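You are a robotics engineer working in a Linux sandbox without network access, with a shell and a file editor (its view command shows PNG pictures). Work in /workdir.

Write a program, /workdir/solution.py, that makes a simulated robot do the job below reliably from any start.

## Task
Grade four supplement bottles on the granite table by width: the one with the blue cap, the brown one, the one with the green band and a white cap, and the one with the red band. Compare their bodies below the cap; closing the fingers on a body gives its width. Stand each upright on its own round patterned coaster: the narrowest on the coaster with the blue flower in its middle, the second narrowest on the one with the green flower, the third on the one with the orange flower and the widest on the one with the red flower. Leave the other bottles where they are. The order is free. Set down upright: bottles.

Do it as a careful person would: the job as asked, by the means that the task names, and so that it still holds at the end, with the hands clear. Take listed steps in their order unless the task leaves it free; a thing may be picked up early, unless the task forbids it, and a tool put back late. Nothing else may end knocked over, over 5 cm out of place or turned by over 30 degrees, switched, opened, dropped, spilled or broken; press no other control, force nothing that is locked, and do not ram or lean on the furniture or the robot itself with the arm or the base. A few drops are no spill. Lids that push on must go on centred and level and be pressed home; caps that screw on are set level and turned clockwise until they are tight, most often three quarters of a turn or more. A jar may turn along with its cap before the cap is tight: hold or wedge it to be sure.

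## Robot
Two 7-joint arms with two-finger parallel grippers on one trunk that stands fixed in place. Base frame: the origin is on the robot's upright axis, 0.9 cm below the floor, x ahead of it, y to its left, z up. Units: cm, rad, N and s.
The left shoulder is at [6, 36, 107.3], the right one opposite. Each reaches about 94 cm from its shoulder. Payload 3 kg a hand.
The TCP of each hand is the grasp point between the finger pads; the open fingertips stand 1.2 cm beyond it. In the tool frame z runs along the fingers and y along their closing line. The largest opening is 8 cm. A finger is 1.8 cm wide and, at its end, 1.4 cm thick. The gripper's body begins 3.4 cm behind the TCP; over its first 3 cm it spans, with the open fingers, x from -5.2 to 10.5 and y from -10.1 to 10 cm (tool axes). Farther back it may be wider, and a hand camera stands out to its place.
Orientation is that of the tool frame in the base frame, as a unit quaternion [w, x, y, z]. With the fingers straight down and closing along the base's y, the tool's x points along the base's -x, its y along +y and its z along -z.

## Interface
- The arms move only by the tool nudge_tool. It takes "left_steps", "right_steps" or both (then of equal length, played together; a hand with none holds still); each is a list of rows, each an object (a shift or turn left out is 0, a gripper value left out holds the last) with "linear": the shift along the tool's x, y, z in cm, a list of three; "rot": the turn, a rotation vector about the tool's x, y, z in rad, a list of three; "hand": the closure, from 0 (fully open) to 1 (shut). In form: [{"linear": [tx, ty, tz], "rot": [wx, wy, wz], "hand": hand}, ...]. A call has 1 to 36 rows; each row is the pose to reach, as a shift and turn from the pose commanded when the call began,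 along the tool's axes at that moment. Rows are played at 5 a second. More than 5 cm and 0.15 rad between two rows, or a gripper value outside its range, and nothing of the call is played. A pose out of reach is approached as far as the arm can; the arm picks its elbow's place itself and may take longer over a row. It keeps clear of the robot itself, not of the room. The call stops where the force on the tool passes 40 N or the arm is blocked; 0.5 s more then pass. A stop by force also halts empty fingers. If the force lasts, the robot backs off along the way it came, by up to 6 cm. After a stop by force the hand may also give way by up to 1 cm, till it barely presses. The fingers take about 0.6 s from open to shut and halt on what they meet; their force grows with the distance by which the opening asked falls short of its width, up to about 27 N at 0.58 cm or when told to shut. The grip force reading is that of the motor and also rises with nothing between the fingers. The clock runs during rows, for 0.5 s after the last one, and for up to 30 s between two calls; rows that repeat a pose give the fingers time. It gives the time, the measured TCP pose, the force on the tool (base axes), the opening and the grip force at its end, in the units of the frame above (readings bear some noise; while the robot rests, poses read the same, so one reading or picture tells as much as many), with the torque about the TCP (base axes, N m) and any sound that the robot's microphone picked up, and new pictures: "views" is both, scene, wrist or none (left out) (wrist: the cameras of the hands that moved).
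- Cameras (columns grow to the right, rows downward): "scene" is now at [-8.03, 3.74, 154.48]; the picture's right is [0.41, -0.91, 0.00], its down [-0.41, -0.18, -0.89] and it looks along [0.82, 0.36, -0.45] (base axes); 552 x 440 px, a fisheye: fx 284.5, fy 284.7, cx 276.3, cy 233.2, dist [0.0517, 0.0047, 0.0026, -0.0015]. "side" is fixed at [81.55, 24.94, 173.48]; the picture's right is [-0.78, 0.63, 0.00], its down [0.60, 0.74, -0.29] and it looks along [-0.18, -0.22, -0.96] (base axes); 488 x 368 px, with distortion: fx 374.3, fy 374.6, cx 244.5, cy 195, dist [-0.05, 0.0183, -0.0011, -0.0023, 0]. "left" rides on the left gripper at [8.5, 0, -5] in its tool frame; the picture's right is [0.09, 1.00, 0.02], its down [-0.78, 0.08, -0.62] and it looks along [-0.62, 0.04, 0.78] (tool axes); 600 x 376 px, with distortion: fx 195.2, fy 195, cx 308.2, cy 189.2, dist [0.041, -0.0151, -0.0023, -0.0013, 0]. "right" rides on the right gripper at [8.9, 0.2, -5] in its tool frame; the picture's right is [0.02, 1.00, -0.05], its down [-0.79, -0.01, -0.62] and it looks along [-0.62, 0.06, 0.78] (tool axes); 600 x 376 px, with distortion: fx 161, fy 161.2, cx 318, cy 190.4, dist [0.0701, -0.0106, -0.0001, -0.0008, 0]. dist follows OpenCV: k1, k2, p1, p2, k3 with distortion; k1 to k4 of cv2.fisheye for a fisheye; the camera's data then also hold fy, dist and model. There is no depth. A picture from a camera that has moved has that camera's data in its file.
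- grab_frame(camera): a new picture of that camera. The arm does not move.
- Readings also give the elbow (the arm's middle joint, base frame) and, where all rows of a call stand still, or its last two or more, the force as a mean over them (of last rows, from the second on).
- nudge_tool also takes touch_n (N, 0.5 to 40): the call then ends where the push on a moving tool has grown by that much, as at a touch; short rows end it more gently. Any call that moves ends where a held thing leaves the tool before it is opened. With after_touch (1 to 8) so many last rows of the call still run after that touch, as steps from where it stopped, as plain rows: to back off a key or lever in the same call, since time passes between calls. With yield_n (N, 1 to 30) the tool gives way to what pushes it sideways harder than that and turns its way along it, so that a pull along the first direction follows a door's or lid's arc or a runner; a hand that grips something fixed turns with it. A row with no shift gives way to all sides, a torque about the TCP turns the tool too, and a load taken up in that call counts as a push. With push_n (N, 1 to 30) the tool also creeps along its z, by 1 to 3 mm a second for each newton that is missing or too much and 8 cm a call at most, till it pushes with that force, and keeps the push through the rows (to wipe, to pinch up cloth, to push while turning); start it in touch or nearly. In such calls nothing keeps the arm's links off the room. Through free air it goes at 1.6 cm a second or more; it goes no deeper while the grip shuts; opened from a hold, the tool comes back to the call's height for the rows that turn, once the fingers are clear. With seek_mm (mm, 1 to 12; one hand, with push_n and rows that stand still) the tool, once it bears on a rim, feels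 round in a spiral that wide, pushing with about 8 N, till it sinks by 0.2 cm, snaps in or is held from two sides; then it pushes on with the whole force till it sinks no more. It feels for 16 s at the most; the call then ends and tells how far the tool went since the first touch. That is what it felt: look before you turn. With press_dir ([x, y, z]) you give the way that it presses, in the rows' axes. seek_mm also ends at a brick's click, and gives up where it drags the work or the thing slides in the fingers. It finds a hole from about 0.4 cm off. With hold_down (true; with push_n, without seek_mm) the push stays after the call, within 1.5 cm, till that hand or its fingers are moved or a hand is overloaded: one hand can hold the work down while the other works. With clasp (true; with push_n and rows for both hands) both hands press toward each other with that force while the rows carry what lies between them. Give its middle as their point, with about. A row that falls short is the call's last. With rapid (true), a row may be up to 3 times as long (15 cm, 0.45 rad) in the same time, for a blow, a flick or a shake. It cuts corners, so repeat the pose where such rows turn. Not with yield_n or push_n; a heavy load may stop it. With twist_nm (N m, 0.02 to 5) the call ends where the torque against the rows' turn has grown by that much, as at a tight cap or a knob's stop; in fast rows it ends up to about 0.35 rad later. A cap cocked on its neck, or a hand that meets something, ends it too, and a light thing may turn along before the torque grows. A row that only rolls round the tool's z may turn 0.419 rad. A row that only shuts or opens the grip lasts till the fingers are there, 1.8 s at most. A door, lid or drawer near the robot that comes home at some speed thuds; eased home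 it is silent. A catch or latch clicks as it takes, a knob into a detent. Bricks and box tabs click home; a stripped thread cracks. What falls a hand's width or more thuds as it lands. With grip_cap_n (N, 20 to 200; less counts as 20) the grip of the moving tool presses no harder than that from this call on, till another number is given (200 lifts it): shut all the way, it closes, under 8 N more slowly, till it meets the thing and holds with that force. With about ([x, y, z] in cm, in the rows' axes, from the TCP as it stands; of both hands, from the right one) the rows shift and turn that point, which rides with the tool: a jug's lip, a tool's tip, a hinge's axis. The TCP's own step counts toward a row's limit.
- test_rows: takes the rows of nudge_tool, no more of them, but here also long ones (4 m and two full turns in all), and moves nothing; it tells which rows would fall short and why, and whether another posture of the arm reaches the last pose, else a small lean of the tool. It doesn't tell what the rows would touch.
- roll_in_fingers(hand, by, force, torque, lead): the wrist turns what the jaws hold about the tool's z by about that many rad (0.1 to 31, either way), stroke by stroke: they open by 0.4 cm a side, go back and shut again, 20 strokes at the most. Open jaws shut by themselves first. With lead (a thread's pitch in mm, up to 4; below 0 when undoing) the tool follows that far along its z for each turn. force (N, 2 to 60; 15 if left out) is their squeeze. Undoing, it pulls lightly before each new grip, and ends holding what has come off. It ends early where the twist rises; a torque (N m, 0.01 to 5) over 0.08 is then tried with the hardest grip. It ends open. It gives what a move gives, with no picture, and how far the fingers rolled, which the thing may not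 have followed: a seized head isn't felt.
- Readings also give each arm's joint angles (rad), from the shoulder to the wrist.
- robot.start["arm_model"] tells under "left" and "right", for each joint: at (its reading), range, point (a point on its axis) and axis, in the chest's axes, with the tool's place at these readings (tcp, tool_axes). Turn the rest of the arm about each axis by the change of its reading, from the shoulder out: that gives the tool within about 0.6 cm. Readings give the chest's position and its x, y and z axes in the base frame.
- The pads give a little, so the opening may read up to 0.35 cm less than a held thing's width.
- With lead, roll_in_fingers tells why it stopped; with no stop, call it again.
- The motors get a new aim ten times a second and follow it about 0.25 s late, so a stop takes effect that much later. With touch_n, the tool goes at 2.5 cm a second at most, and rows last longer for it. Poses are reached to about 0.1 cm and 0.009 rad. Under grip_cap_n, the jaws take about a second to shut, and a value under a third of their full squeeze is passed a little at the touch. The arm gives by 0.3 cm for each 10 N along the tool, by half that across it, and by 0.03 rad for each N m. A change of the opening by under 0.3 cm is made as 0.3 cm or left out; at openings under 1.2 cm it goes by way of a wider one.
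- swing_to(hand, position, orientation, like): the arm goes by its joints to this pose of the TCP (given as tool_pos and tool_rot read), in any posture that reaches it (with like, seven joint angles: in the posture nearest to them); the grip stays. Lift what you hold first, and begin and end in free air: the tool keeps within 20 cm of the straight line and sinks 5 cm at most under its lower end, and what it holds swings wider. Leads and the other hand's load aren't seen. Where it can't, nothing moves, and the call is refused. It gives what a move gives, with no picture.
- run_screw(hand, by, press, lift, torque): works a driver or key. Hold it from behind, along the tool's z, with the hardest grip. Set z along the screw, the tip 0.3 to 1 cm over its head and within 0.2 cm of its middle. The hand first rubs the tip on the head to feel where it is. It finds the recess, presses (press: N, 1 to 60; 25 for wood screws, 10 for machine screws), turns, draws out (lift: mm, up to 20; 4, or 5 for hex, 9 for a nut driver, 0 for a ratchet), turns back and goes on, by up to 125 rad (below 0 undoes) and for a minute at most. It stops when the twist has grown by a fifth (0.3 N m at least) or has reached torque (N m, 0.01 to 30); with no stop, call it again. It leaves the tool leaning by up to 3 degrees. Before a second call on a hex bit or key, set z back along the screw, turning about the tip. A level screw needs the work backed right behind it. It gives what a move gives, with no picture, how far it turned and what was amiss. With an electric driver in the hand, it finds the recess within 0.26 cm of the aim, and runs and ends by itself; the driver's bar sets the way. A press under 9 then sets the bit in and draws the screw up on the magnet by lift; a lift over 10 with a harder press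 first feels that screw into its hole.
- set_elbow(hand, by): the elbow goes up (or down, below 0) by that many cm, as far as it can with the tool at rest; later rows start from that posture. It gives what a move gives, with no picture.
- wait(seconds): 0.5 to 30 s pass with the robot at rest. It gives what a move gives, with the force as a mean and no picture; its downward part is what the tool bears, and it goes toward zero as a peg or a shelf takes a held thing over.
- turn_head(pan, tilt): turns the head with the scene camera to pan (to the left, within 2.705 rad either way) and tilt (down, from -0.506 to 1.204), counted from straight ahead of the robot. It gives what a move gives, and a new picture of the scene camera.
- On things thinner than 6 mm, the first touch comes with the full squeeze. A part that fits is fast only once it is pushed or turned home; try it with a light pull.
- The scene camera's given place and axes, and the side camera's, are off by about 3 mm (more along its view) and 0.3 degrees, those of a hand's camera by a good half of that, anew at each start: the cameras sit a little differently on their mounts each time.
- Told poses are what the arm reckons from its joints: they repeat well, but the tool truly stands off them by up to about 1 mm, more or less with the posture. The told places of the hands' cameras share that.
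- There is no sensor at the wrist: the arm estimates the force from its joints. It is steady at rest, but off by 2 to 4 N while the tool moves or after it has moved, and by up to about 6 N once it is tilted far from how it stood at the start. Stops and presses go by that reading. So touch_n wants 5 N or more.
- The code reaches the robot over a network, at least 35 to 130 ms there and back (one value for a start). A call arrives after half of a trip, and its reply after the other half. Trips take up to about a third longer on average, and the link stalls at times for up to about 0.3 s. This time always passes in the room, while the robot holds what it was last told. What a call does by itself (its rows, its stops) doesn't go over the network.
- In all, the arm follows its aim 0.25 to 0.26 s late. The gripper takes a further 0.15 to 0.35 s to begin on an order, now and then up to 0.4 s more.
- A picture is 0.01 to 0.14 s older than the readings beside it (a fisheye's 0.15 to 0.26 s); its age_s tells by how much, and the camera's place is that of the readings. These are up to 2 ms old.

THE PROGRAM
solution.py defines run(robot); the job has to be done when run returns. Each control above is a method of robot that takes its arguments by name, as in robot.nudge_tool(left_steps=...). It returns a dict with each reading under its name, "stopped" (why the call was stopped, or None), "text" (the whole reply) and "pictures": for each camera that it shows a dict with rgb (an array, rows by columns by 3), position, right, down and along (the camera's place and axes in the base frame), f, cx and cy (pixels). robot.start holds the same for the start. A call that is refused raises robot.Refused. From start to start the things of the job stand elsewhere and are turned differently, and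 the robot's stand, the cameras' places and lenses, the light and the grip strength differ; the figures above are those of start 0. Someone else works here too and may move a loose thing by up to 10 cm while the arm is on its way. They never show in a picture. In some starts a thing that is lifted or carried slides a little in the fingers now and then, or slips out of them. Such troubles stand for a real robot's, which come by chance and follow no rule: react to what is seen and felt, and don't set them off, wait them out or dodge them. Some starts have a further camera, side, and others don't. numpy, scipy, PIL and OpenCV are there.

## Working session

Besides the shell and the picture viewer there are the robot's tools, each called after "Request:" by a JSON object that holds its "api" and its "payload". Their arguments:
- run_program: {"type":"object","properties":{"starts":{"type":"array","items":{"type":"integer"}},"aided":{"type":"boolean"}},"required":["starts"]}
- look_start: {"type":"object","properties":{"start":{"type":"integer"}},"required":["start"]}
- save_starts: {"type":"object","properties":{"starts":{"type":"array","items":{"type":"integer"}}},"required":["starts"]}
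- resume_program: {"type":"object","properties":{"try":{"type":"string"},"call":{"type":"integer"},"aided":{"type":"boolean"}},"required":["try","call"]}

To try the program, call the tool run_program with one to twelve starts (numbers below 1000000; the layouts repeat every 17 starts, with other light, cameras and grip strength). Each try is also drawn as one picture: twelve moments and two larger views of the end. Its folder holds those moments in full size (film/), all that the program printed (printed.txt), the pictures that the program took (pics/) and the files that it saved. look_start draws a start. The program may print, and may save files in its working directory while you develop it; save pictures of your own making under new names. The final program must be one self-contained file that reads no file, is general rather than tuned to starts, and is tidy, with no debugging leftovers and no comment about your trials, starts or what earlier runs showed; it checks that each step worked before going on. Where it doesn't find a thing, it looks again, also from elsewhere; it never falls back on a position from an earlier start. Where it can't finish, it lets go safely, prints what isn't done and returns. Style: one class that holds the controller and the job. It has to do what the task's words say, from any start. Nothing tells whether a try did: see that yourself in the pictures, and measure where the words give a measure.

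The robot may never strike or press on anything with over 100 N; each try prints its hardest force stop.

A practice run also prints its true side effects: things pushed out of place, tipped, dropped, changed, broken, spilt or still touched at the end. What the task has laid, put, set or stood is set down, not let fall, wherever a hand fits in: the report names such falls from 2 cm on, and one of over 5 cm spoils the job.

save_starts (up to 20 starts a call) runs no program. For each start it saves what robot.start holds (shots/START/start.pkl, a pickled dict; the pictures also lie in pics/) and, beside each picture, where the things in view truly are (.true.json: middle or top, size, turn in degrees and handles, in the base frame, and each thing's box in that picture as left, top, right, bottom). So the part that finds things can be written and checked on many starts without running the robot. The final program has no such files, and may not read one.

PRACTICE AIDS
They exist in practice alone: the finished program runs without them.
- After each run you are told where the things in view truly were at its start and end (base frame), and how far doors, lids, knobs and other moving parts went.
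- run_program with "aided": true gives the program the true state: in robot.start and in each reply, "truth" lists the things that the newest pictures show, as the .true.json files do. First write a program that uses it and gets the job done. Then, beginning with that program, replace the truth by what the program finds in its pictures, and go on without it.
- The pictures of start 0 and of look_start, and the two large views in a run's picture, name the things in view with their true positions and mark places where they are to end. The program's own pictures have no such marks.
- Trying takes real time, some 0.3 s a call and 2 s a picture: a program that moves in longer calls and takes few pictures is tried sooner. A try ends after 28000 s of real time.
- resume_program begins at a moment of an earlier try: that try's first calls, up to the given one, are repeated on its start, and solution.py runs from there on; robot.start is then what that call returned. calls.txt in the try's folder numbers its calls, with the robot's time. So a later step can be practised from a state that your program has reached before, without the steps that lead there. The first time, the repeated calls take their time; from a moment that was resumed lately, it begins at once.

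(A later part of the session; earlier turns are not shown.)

Request:
{"api": "run_program", "payload": {"starts": [15,11], "aided": true}}

```text
start 15: the program ran to its end; ended at 268 s after 174 calls; force stops 0; side effects: none; picture: runs/007_start15/film.png
truly, at the start (base frame, cm): biotin bottle middle [61.6, 14.2, 79.5], turned 155.0 degrees; tile coaster middle [66.3, 28.8, 76.2], turned 127.0 degrees; fish oil bottle middle [59.9, 0.8, 80.3], turned 176.0 degrees; tile coaster middle [78.5, 26.2, 76.2], turned -156.0 degrees; magnesium bottle middle [75.0, 13.0, 80.2], turned -171.0 degrees; tile coaster middle [73.1, -14.7, 76.2], turned -101.0 degrees; zinc bottle middle [76.0, -3.9, 81.5], turned 140.0 degrees; tile coaster middle [83.6, -14.2, 76.2], turned 5.0 degrees; laminated placemat middle [75.4, 45.2, 75.7], turned -93.0 degrees; laminated placemat middle [88.5, -14.1, 75.7], turned -6.0 degrees; paper napkin middle [77.8, 44.4, 75.9], its own corners [[83.9, 54.8, 75.9], [67.4, 50.5, 75.9], [71.8, 34.0, 75.9], [88.2, 38.4, 75.9]], 100% lying open
truly, at the end (base frame, cm): biotin bottle middle [66.4, 28.8, 80.6], turned 165.0 degrees; tile coaster middle [66.3, 28.8, 76.2], turned 127.0 degrees; fish oil bottle middle [78.6, 26.3, 81.3], turned -154.0 degrees; tile coaster middle [78.5, 26.2, 76.2], turned -156.0 degrees; magnesium bottle middle [73.1, -14.7, 81.3], turned 179.0 degrees; tile coaster middle [73.1, -14.7, 76.2], turned -101.0 degrees; zinc bottle middle [83.6, -14.3, 82.2], turned 130.0 degrees; tile coaster middle [83.6, -14.2, 76.2], turned 5.0 degrees; laminated placemat middle [75.4, 45.2, 75.7], turned -93.0 degrees; paper napkin middle [77.8, 44.4, 75.9], its own corners [[83.9, 54.8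, 75.9], [67.4, 50.5, 75.9], [71.8, 34.0, 75.9], [88.3, 38.4, 75.9]], 100% lying open; lozenge box middle [89.1, 14.0, 80.2], turned -157.0 degrees; laminated placemat middle [88.5, -14.1, 75.7], turned -6.0 degrees; calcium bottle middle [96.5, 31.6, 81.7], turned 149.0 degrees; vitamin c bottle middle [98.3, 19.2, 81.7], turned -143.0 degrees
The red-band bottle, 3.03 cm in the fingers, stands on the blue flower.
The brown bottle, 4.43 cm in the fingers, stands on the green flower.
The green-band bottle, 4.60 cm in the fingers, stands on the orange flower.
The blue-cap bottle, 5.01 cm in the fingers, stands on the red flower.

start 11: the program ran to its end; ended at 323 s after 203 calls; force stops 0; side effects: none; picture: runs/007_start11/film.png
truly, at the start (base frame, cm): biotin bottle middle [66.3, 14.8, 80.6], turned -152.0 degrees; tile coaster middle [66.7, 30.4, 77.4], turned 135.0 degrees; fish oil bottle middle [62.3, -1.7, 81.4], turned 88.0 degrees; tile coaster middle [78.4, 30.4, 77.4], turned -172.0 degrees; magnesium bottle middle [75.5, 8.1, 81.3], turned -24.0 degrees; tile coaster middle [72.1, -15.0, 77.4], turned -88.0 degrees; zinc bottle middle [83.1, -1.0, 82.6], turned -111.0 degrees; tile coaster middle [83.5, -12.8, 77.4], turned -160.0 degrees
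truly, at the end (base frame, cm): biotin bottle middle [66.8, 30.3, 81.7], turned -143.0 degrees; tile coaster middle [66.7, 30.4, 77.4], turned 135.0 degrees; fish oil bottle middle [78.4, 29.6, 82.5], turned 112.0 degrees; tile coaster middle [78.4, 30.4, 77.3], turned -172.0 degrees; magnesium bottle middle [72.3, -15.2, 82.4], turned -34.0 degrees; tile coaster middle [72.1, -15.0, 77.3], turned -88.0 degrees; zinc bottle middle [83.5, -12.8, 83.3], turned -121.0 degrees; tile coaster middle [83.5, -12.8, 77.3], turned -161.0 degrees; lozenge box middle [88.0, 19.9, 81.2], turned -169.0 degrees; laminated placemat middle [73.5, 47.5, 76.8], turned -89.0 degrees; paper napkin middle [76.0, 46.9, 77.0], its own corners [[81.3, 57.7, 77.0], [65.2, 52.2, 77.0], [70.7, 36.1, 77.0], [86.8, 41.6, 77.0]], 100% lying open; laminated placemat middle [88.8, -13.3, 76.8], turned 2.0 degrees; calcium bottle middle [94.4, 31.1, 82.9], turned 167.0 degrees; vitamin c bottle middle [97.4, 22.3, 82.9], turned -164.0 degrees; toy duck middle [92.2, 43.6, 79.9], turned 126.0 degrees
The red-band bottle, 3.00 cm in the fingers, stands on the blue flower.
The brown bottle, 4.40 cm in the fingers, stands on the green flower.
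The green-band bottle, 4.57 cm in the fingers, stands on the orange flower.
The blue-cap bottle, 4.96 cm in the fingers, stands on the red flower.
```

```bash
cd /workdir; cat runs/007_start15/log.txt runs/007_start11/log.txt
```

```text
0 t0 survey (0, 0)
25 t23   z 75.37 blu [ 0.09 -0.01 -0.08] 0.27 bro [ 0.03 -0.    0.01] 0.18 gre [ 0.01  0.06 -0.05] 0.18 red [ 0.07  0.05 -0.1 ] 0.16
36 t55 ok   gre l tilt0.00 c0.3 gauge 1.33/0.2 1.19/0.2 g4.62 1.34/0.2
48 t75 ok   blu r tilt0.00 c0.1 gauge 1.25/0.1 1.03/0.1 g5.02 1.28/0.1
59 t92 ok   bro r tilt0.00 c0.2 gauge 1.46/0.2 1.50/0.2 g4.43 1.52/0.2
70 t110 ok   red r tilt0.00 c0.2 gauge 1.51/0.2 1.36/0.3 g3.04 1.44/0.2
87 t137   touch carry:blue-cap right [ 0.05 -0.01  1.7 ] [1.4, -0.2, 0.6] 4.95 
90 t140 ok   blu r tilt0.20 c0.3 to[ 84. -14.] h3.7 1.43/0.1 1.29/0.1 g5.00 g4.95 coaster down[-0.   -0.01 -0.34] g4.95 1.42/0.2
107 t171   touch carry:green-band left [ 0.09 -0.04  0.37] [0.2, -0.8, 2.2] 4.53 
110 t175 ok   gre l tilt0.40 c0.8 to[ 73. -15.] h3.7 1.31/0.2 1.14/0.2 g4.58 g4.53 coaster down[ 0.01 -0.01 -0.06] g4.53 0.89/0.1
126 t202   touch carry:red-band left [0.07 0.04 0.4 ] [-0.8, -0.7, 2.4] 3.0 
129 t206 ok   red l tilt0.00 c0.2 to[66. 29.] h3.7 0.96/0.0 0.96/0.3 g3.02 g3.00 coaster down[0.08 0.08 0.01] g3.00 1.14/0.2
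145 t234   touch carry:brown left [0.05 0.02 0.33] [0.0, -1.7, 2.2] 4.39 
148 t237 ok   bro l tilt0.00 c0.2 to[79. 26.] h3.7 1.08/0.0 0.99/0.0 g4.43 g4.39 coaster down[ 0.    0.04 -0.01] g4.39 1.19/0.0
148 t237 survey (0, 0)
174 t268   z 75.37 blu [ 0.04 -0.05  0.01] 0.93 bro [0.15 0.   0.15] 1.01 gre [ 0.06 -0.05  0.19] 0.97 red [ 0.08  0.07 -0.02] 0.86
174 t268 real 418
0 t0 survey (0, 0)
25 t23   z 76.61 blu [-0.01 -0.13  0.04] 0.25 bro [-0.08 -0.11  0.09] 0.18 gre [-0.1  -0.07  0.12] 0.18 red [-0.07 -0.11  0.08] 0.14
36 t55 ok   bro l tilt0.00 c0.1 gauge 1.45/0.1 1.36/0.0 g4.40 1.46/0.2
47 t74 ok   red l tilt0.00 c0.2 gauge 0.87/0.2 1.15/0.3 g3.00 0.97/0.3
58 t92 ok   gre l tilt0.00 c0.3 gauge 0.86/0.1 0.82/0.2 g4.59 0.99/0.2
69 t109 ok   blu l tilt0.40 c0.6 gauge 1.28/0.1 1.23/0.1 g4.96 1.25/0.1
86 t144   touch carry:green-band right [0.02 0.04 0.34] [-0.8, -0.7, 1.0] 4.48 
89 t147 ok   gre r tilt0.20 c0.5 to[ 72. -15.] h3.7 1.33/0.1 1.05/0.1 g4.55 g4.48 coaster down[ 0.06 -0.08 -0.06] g4.48 1.26/0.2
106 t179   touch carry:red-band left [0.02 0.07 0.68] [0.1, -1.0, 0.6] 2.92 
107 t180   touch carry:red-band left [-0.04  0.07  0.66] [-0.3, -1.4, 3.5] 2.92 
110 t184 ok   red l tilt0.00 c0.2 to[67. 30.] h3.7 0.88/0.2 0.94/0.3 g3.00 g2.96 coaster down[-0.01 -0.06  0.26] g2.92 0.83/0.3
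127 t215   touch carry:brown left [0.05 0.01 3.92] [-1.6, 0.7, 0.4] 3.51 
128 t216   touch carry:brown left [ 0.06 -0.01  3.92] [-0.7, 0.4, 0.8] 3.51 
131 t220 FAIL bro l tilt0.00 c0.2 to[78. 30.] h3.7 1.17/0.1 1.17/0.0 g4.40 g4.33 coaster down[0.09 0.01 3.51] g3.51 1.34/0.8
131 t220 survey (0, 0)
157 t252   z 76.61 blu [-0.01 -0.09  0.05] 0.99 bro [-0.09 -0.11  0.18] 1.04 gre [-0.05 -0.04  0.23] 0.99 red [-0.02 -0.07 -0.02] 0.99
174 t287   touch carry:blue-cap right [ 0.06 -0.03  1.63] [-1.0, -0.9, -0.1] 4.88 
177 t290 ok   blu r tilt0.40 c0.6 to[ 84. -13.] h3.7 1.14/0.1 1.08/0.1 g4.96 g4.88 coaster down[-0.    0.01 -0.37] g4.88 1.14/0.2
177 t290 survey (0, 0)
203 t322   z 76.61 blu [-0.   -0.1   0.07] 1.00 bro [-0.07 -0.09  0.11] 1.03 gre [-0.06 -0.03  0.18] 1.02 red [ 0.01 -0.06 -0.03] 0.98
203 t322 real 503
```

View /workdir/runs/007_start11/film.png

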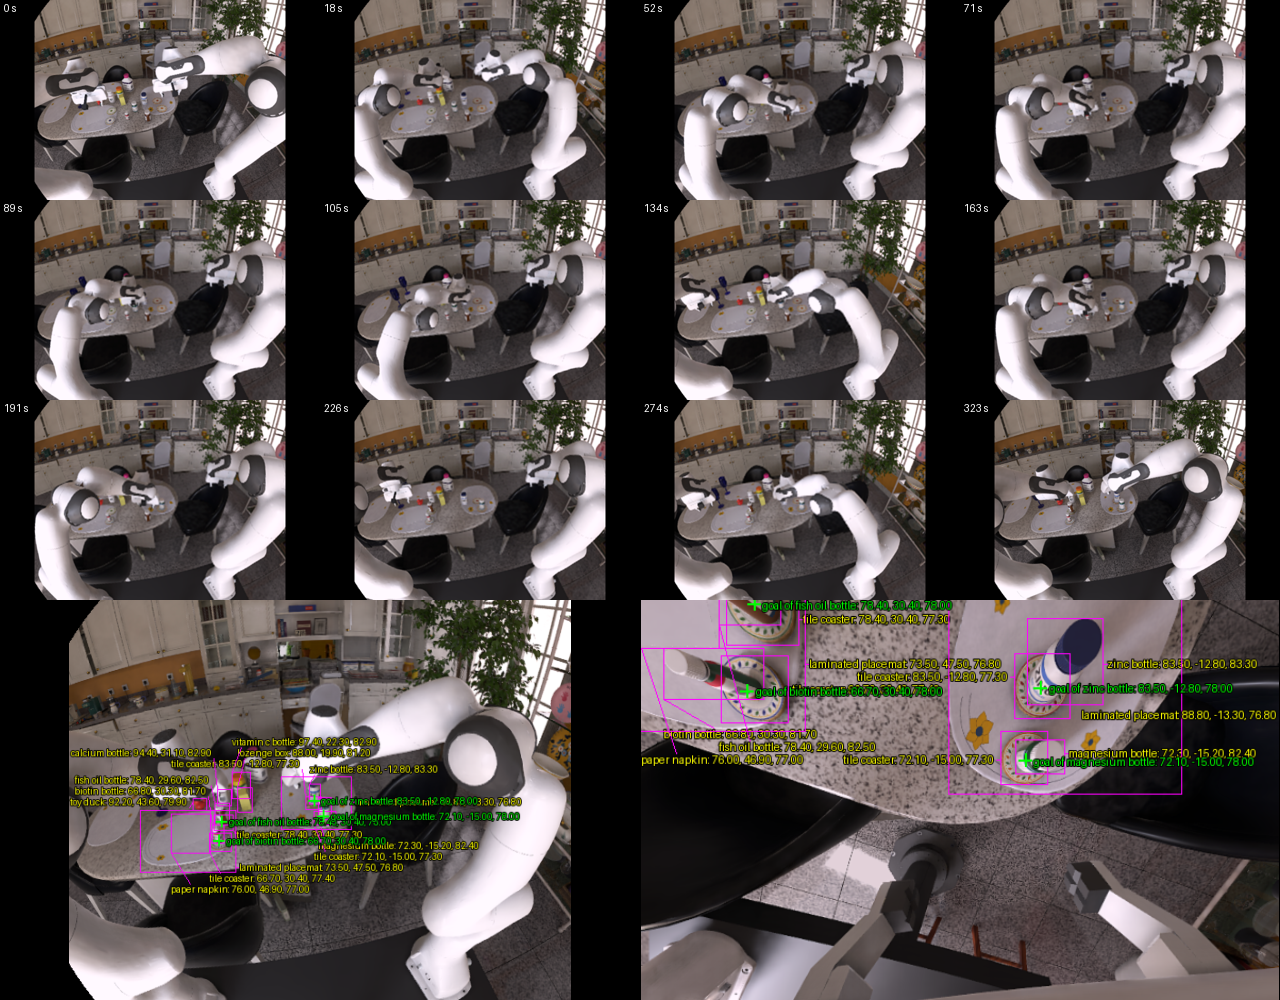

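Request:
{"api": "run_program", "payload": {"starts": [102,103,104,105,106,107,108,109,110,111,112,114], "aided": true}}

```text
start 102: the simulator could not run this start; take another

start 103: the simulator could not run this start; take another

start 104: the simulator could not run this start; take another

start 105: the simulator could not run this start; take another

start 106: the simulator could not run this start; take another

start 107: the simulator could not run this start; take another

start 108: the simulator could not run this start; take another

start 109: the simulator could not run this start; take another

start 110: the simulator could not run this start; take another

start 111: the simulator could not run this start; take another

start 112: the simulator could not run this start; take another

start 114: the simulator could not run this start; take another
```

```bash
cd /workdir; ls runs | tail -15; df -h /workdir /tmp | cat; free -m; du -sh runs shots dev; ps aux --sort=-%mem | head -6; ls -la runs/008* 2>/dev/null | head -20
```

```text
006_start9
007_start11
007_start15
008_start102
008_start103
008_start104
008_start105
008_start106
008_start107
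008_start108
008_start109
008_start110
008_start111
008_start112
008_start114
Filesystem      Size  Used Avail Use% Mounted on
/dev/vda        252G  2.9G   79G   4% /
/dev/vda        252G  2.9G   79G   4% /
               total        used        free      shared  buff/cache   available
Mem:            3984         365        3420          13         423        3619
Swap:              0           0           0
1.3G	runs
79M	shots
182M	dev
USER       PID %CPU %MEM    VSZ   RSS TTY      STAT START   TIME COMMAND
root         1  0.3  0.3  66280 13884 ?        S<Ll 16:54   0:19 /process_api --firecracker-init --addr 0.0.0.0:2024 --max-ws-buffer-size 32768 --block-local-connections --log-vsock-port 5002 --control-vsock-port 5001 --listen-vsock-port 2024 --tcp-readiness-only --auth-required
agent      451  0.0  0.1   6660  5684 ?        Ss   16:54   0:00 bash /dev/fd/3
agent     2796  0.0  0.1   7112  4236 ?        R    18:33   0:00 ps aux --sort=-%mem
agent     2786  0.0  0.0   6660  3888 ?        S    18:33   0:00 bash /dev/fd/3
runs/008_start102:
total 24
drwxr-xr-x  4 agent agent 4096 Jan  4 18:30 .
drwxr-xr-x 38 agent agent 4096 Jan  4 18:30 ..
drwxr-xr-x  2 agent agent 4096 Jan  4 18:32 .link
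-rw-r--r--  1 agent agent  152 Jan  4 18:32 log.txt
drwxr-xr-x  2 agent agent 4096 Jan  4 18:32 pics
-rw-r--r--  1 agent agent    0 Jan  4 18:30 printed.txt
-rw-r--r--  1 agent agent  143 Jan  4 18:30 solution.py

runs/008_start103:
total 24
drwxr-xr-x  4 agent agent 4096 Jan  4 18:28 .
drwxr-xr-x 38 agent agent 4096 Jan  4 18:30 ..
drwxr-xr-x  2 agent agent 4096 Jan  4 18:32 .link
-rw-r--r--  1 agent agent  366 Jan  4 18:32 log.txt
drwxr-xr-x  2 agent agent 4096 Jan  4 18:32 pics
-rw-r--r--  1 agent agent    0 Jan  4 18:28 printed.txt
-rw-r--r--  1 agent agent  143 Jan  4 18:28 solution.py
```

```bash
cd /workdir; cat solution.py; cat dev/logged.py; ls runs | tail -30; free -m; nproc; ps aux --sort=-rss | head -8
```

```text
import sys; sys.path.insert(0,'/workdir/dev')
from logged import *
def run(robot):
    g=Logged(robot)
    try: g.work()
    finally: g.save()
import sys; sys.path.insert(0,'/workdir/dev')
import main
from main import *
import pickle,time
NAMES={'zinc bottle':'blue-cap','fish oil bottle':'brown','magnesium bottle':'green-band','biotin bottle':'red-band'}
KEY={v:k for k,v in NAMES.items()}
np.set_printoptions(suppress=True,linewidth=200,precision=2)
class Logged(Grader):
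    """Same behaviour as Grader; the truth is only written to the log."""
    def __init__(s,robot):
        super().__init__(robot); s.shots=[]; s.T={}; s.tag='start'; s.n=0; s.f=open('log.txt','w'); s.note(robot.start); s.t0=time.time()
    def log(s,*a): print(s.n,'t%.0f'%s.state['t'],*a,file=s.f,flush=True)
    def note(s,r):
        for t in r.get('truth') or []:
            k=t['name']
            if k=='tile coaster':
                ks=[q for q in s.T if q[0]=='coaster']
                d=[np.linalg.norm(np.subtract(s.T[q]['centre'],t['centre'])) for q in ks]
                k=ks[np.argmin(d)] if ks and (min(d)<4 or len(ks)==4) else ('coaster',len(ks))
            if 'placemat' in k or 'napkin' in k or 'glass' in k: continue
            if k in s.T and np.linalg.norm(np.subtract(s.T[k]['centre'],t['centre']))>.6 and not(s.tag.startswith('carry') and NAMES.get(k)==s.tag.split(':')[1]):
                s.log('MOVED',s.tag,k,s.T[k]['centre'],t['centre'],t['tilt'])
            s.T[k]=t
    def call(s,c,**k):
        s.n+=1
        try: super().call(c,**k)
        except s.robot.Refused as e: s.log('REFUSED',c,e); raise
        s.note(s.state)
        if s.state['stopped'] and 'as much as was asked' not in s.state['stopped']: s.log('STOP',s.tag,s.state['stopped'])
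    def move(s,g,*a,**k):
        ok=super().move(g,*a,**k)
        if not ok or s.state['stopped']:
            for h in g: s.log('  touch' if s.state['stopped'] else 'SHORT',s.tag,h,s.pose(h)[0]-g[h][0],s.state[h+'_contact_force'],s.gap(h),'' if s.state['stopped'] else s.state[h+'_joint angles'])
        return ok
    def snap(s,h):
        r=s.robot.grab_frame(camera=h); s.n+=1; s.note(r); p=r['pictures'][h]
        s.shots.append(dict(p,cam=h,tag=s.tag,truth=list(s.T.values()),state={k:v for k,v in s.state.items() if k not in('pictures','truth','text')}))
        s.last=make_view(p,h,s.state); return s.last
    def survey(s,*a): s.tag='survey'; s.log('survey',a); return super().survey(*a)
    def look_over(s):
        super().look_over(); o=[]
        for n,b in sorted(s.bottles.items()):
            t=s.T.get(KEY[n]); e=b.top if t is None else b.top-[*t['centre'][:2],t['foot_top_z'][1]] if t['tilt']<3 else b.top-b.axis*b.height/2-t['centre']
            o.append('%s %s %.2f%s'%(n[:3],e,getattr(b,'trust',b.usual),'' if b.axis[2]==1 else ' AXIS%s'%b.axis))
        s.log('  z %.2f'%s.table,' '.join(o))
    def sees_bottle(s,h,b):
        ok=super().sees_bottle(h,b); f=fit_pose(b,[s.corrected(s.last)]); s.seen.append('%.2f/%.1f'%(f.trust,np.linalg.norm(f.top-b.top))); return ok
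    def sees_coaster(s,h,m):
        ok=super().sees_coaster(h,m); s.seen.append('coaster' if ok else 'NOCOASTER'); return ok
    def grip(s,h,c,*a):
        g=super().grip(h,c,*a)
        if c: s.seen.append('g%.2f'%g)
        return g
    def route(s,st):
        r=super().route(st); s.seen.append('h%g'%r.height); return r
    def carry(s,st,r):
        s.tag='carry:'+st.bottle.name; ok=super().carry(st,r); s.seen.append('down%s g%.2f'%(s.pose(st.hand)[0]-st.put[0],s.gap(st.hand))); return ok
    def perform(s,st):
        s.tag='go:'+st.bottle.name; s.seen=[]; ok=super().perform(st)
        s.log('ok  ' if ok else 'FAIL',st.bottle.name[:3],st.hand[0],'tilt%.2f c%.1f'%(np.arccos(min(1,-st.take[1][:,2]@st.bottle.axis)),st.cost),'gauge' if st.to is st.bottle else 'to%s'%st.to.top[:2].round(),*s.seen)
        return ok
    def save(s):
        pickle.dump(s.shots,open('shots.pkl','wb')); pickle.dump({k:v for k,v in vars(s).items() if k in('table','casts','mounts','bottles','coasters')},open('world.pkl','wb')); s.log('real',round(time.time()-s.t0))
003_start5
003_start6
003_start7
003_start8
004_start1
005_start1
006_start10
006_start11
006_start12
006_start13
006_start14
006_start15
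006_start16
006_start19
006_start21
006_start9
007_start11
007_start15
008_start102
008_start103
008_start104
008_start105
008_start106
008_start107
008_start108
008_start109
008_start110
008_start111
008_start112
008_start114
               total        used        free      shared  buff/cache   available
Mem:            3984         337        3672          13         199        3647
Swap:              0           0           0
2
USER       PID %CPU %MEM    VSZ   RSS TTY      STAT START   TIME COMMAND
root         1  0.3  0.3  65192 13040 ?        S<Ll 16:54   0:19 /process_api --firecracker-init --addr 0.0.0.0:2024 --max-ws-buffer-size 32768 --block-local-connections --log-vsock-port 5002 --control-vsock-port 5001 --listen-vsock-port 2024 --tcp-readiness-only --auth-required
agent      451  0.0  0.1   6660  5684 ?        Ss   16:54   0:00 bash /dev/fd/3
agent     2821  0.0  0.1   7112  4200 ?        R    18:34   0:00 ps aux --sort=-rss
agent     2811  0.0  0.0   6660  3888 ?        S    18:34   0:00 bash /dev/fd/3
agent     2812  0.0  0.0   6400  3400 ?        S    18:34   0:00 bash /dev/fd/3
agent     2822  0.0  0.0   7696  3228 ?        S    18:34   0:00 head -8
```

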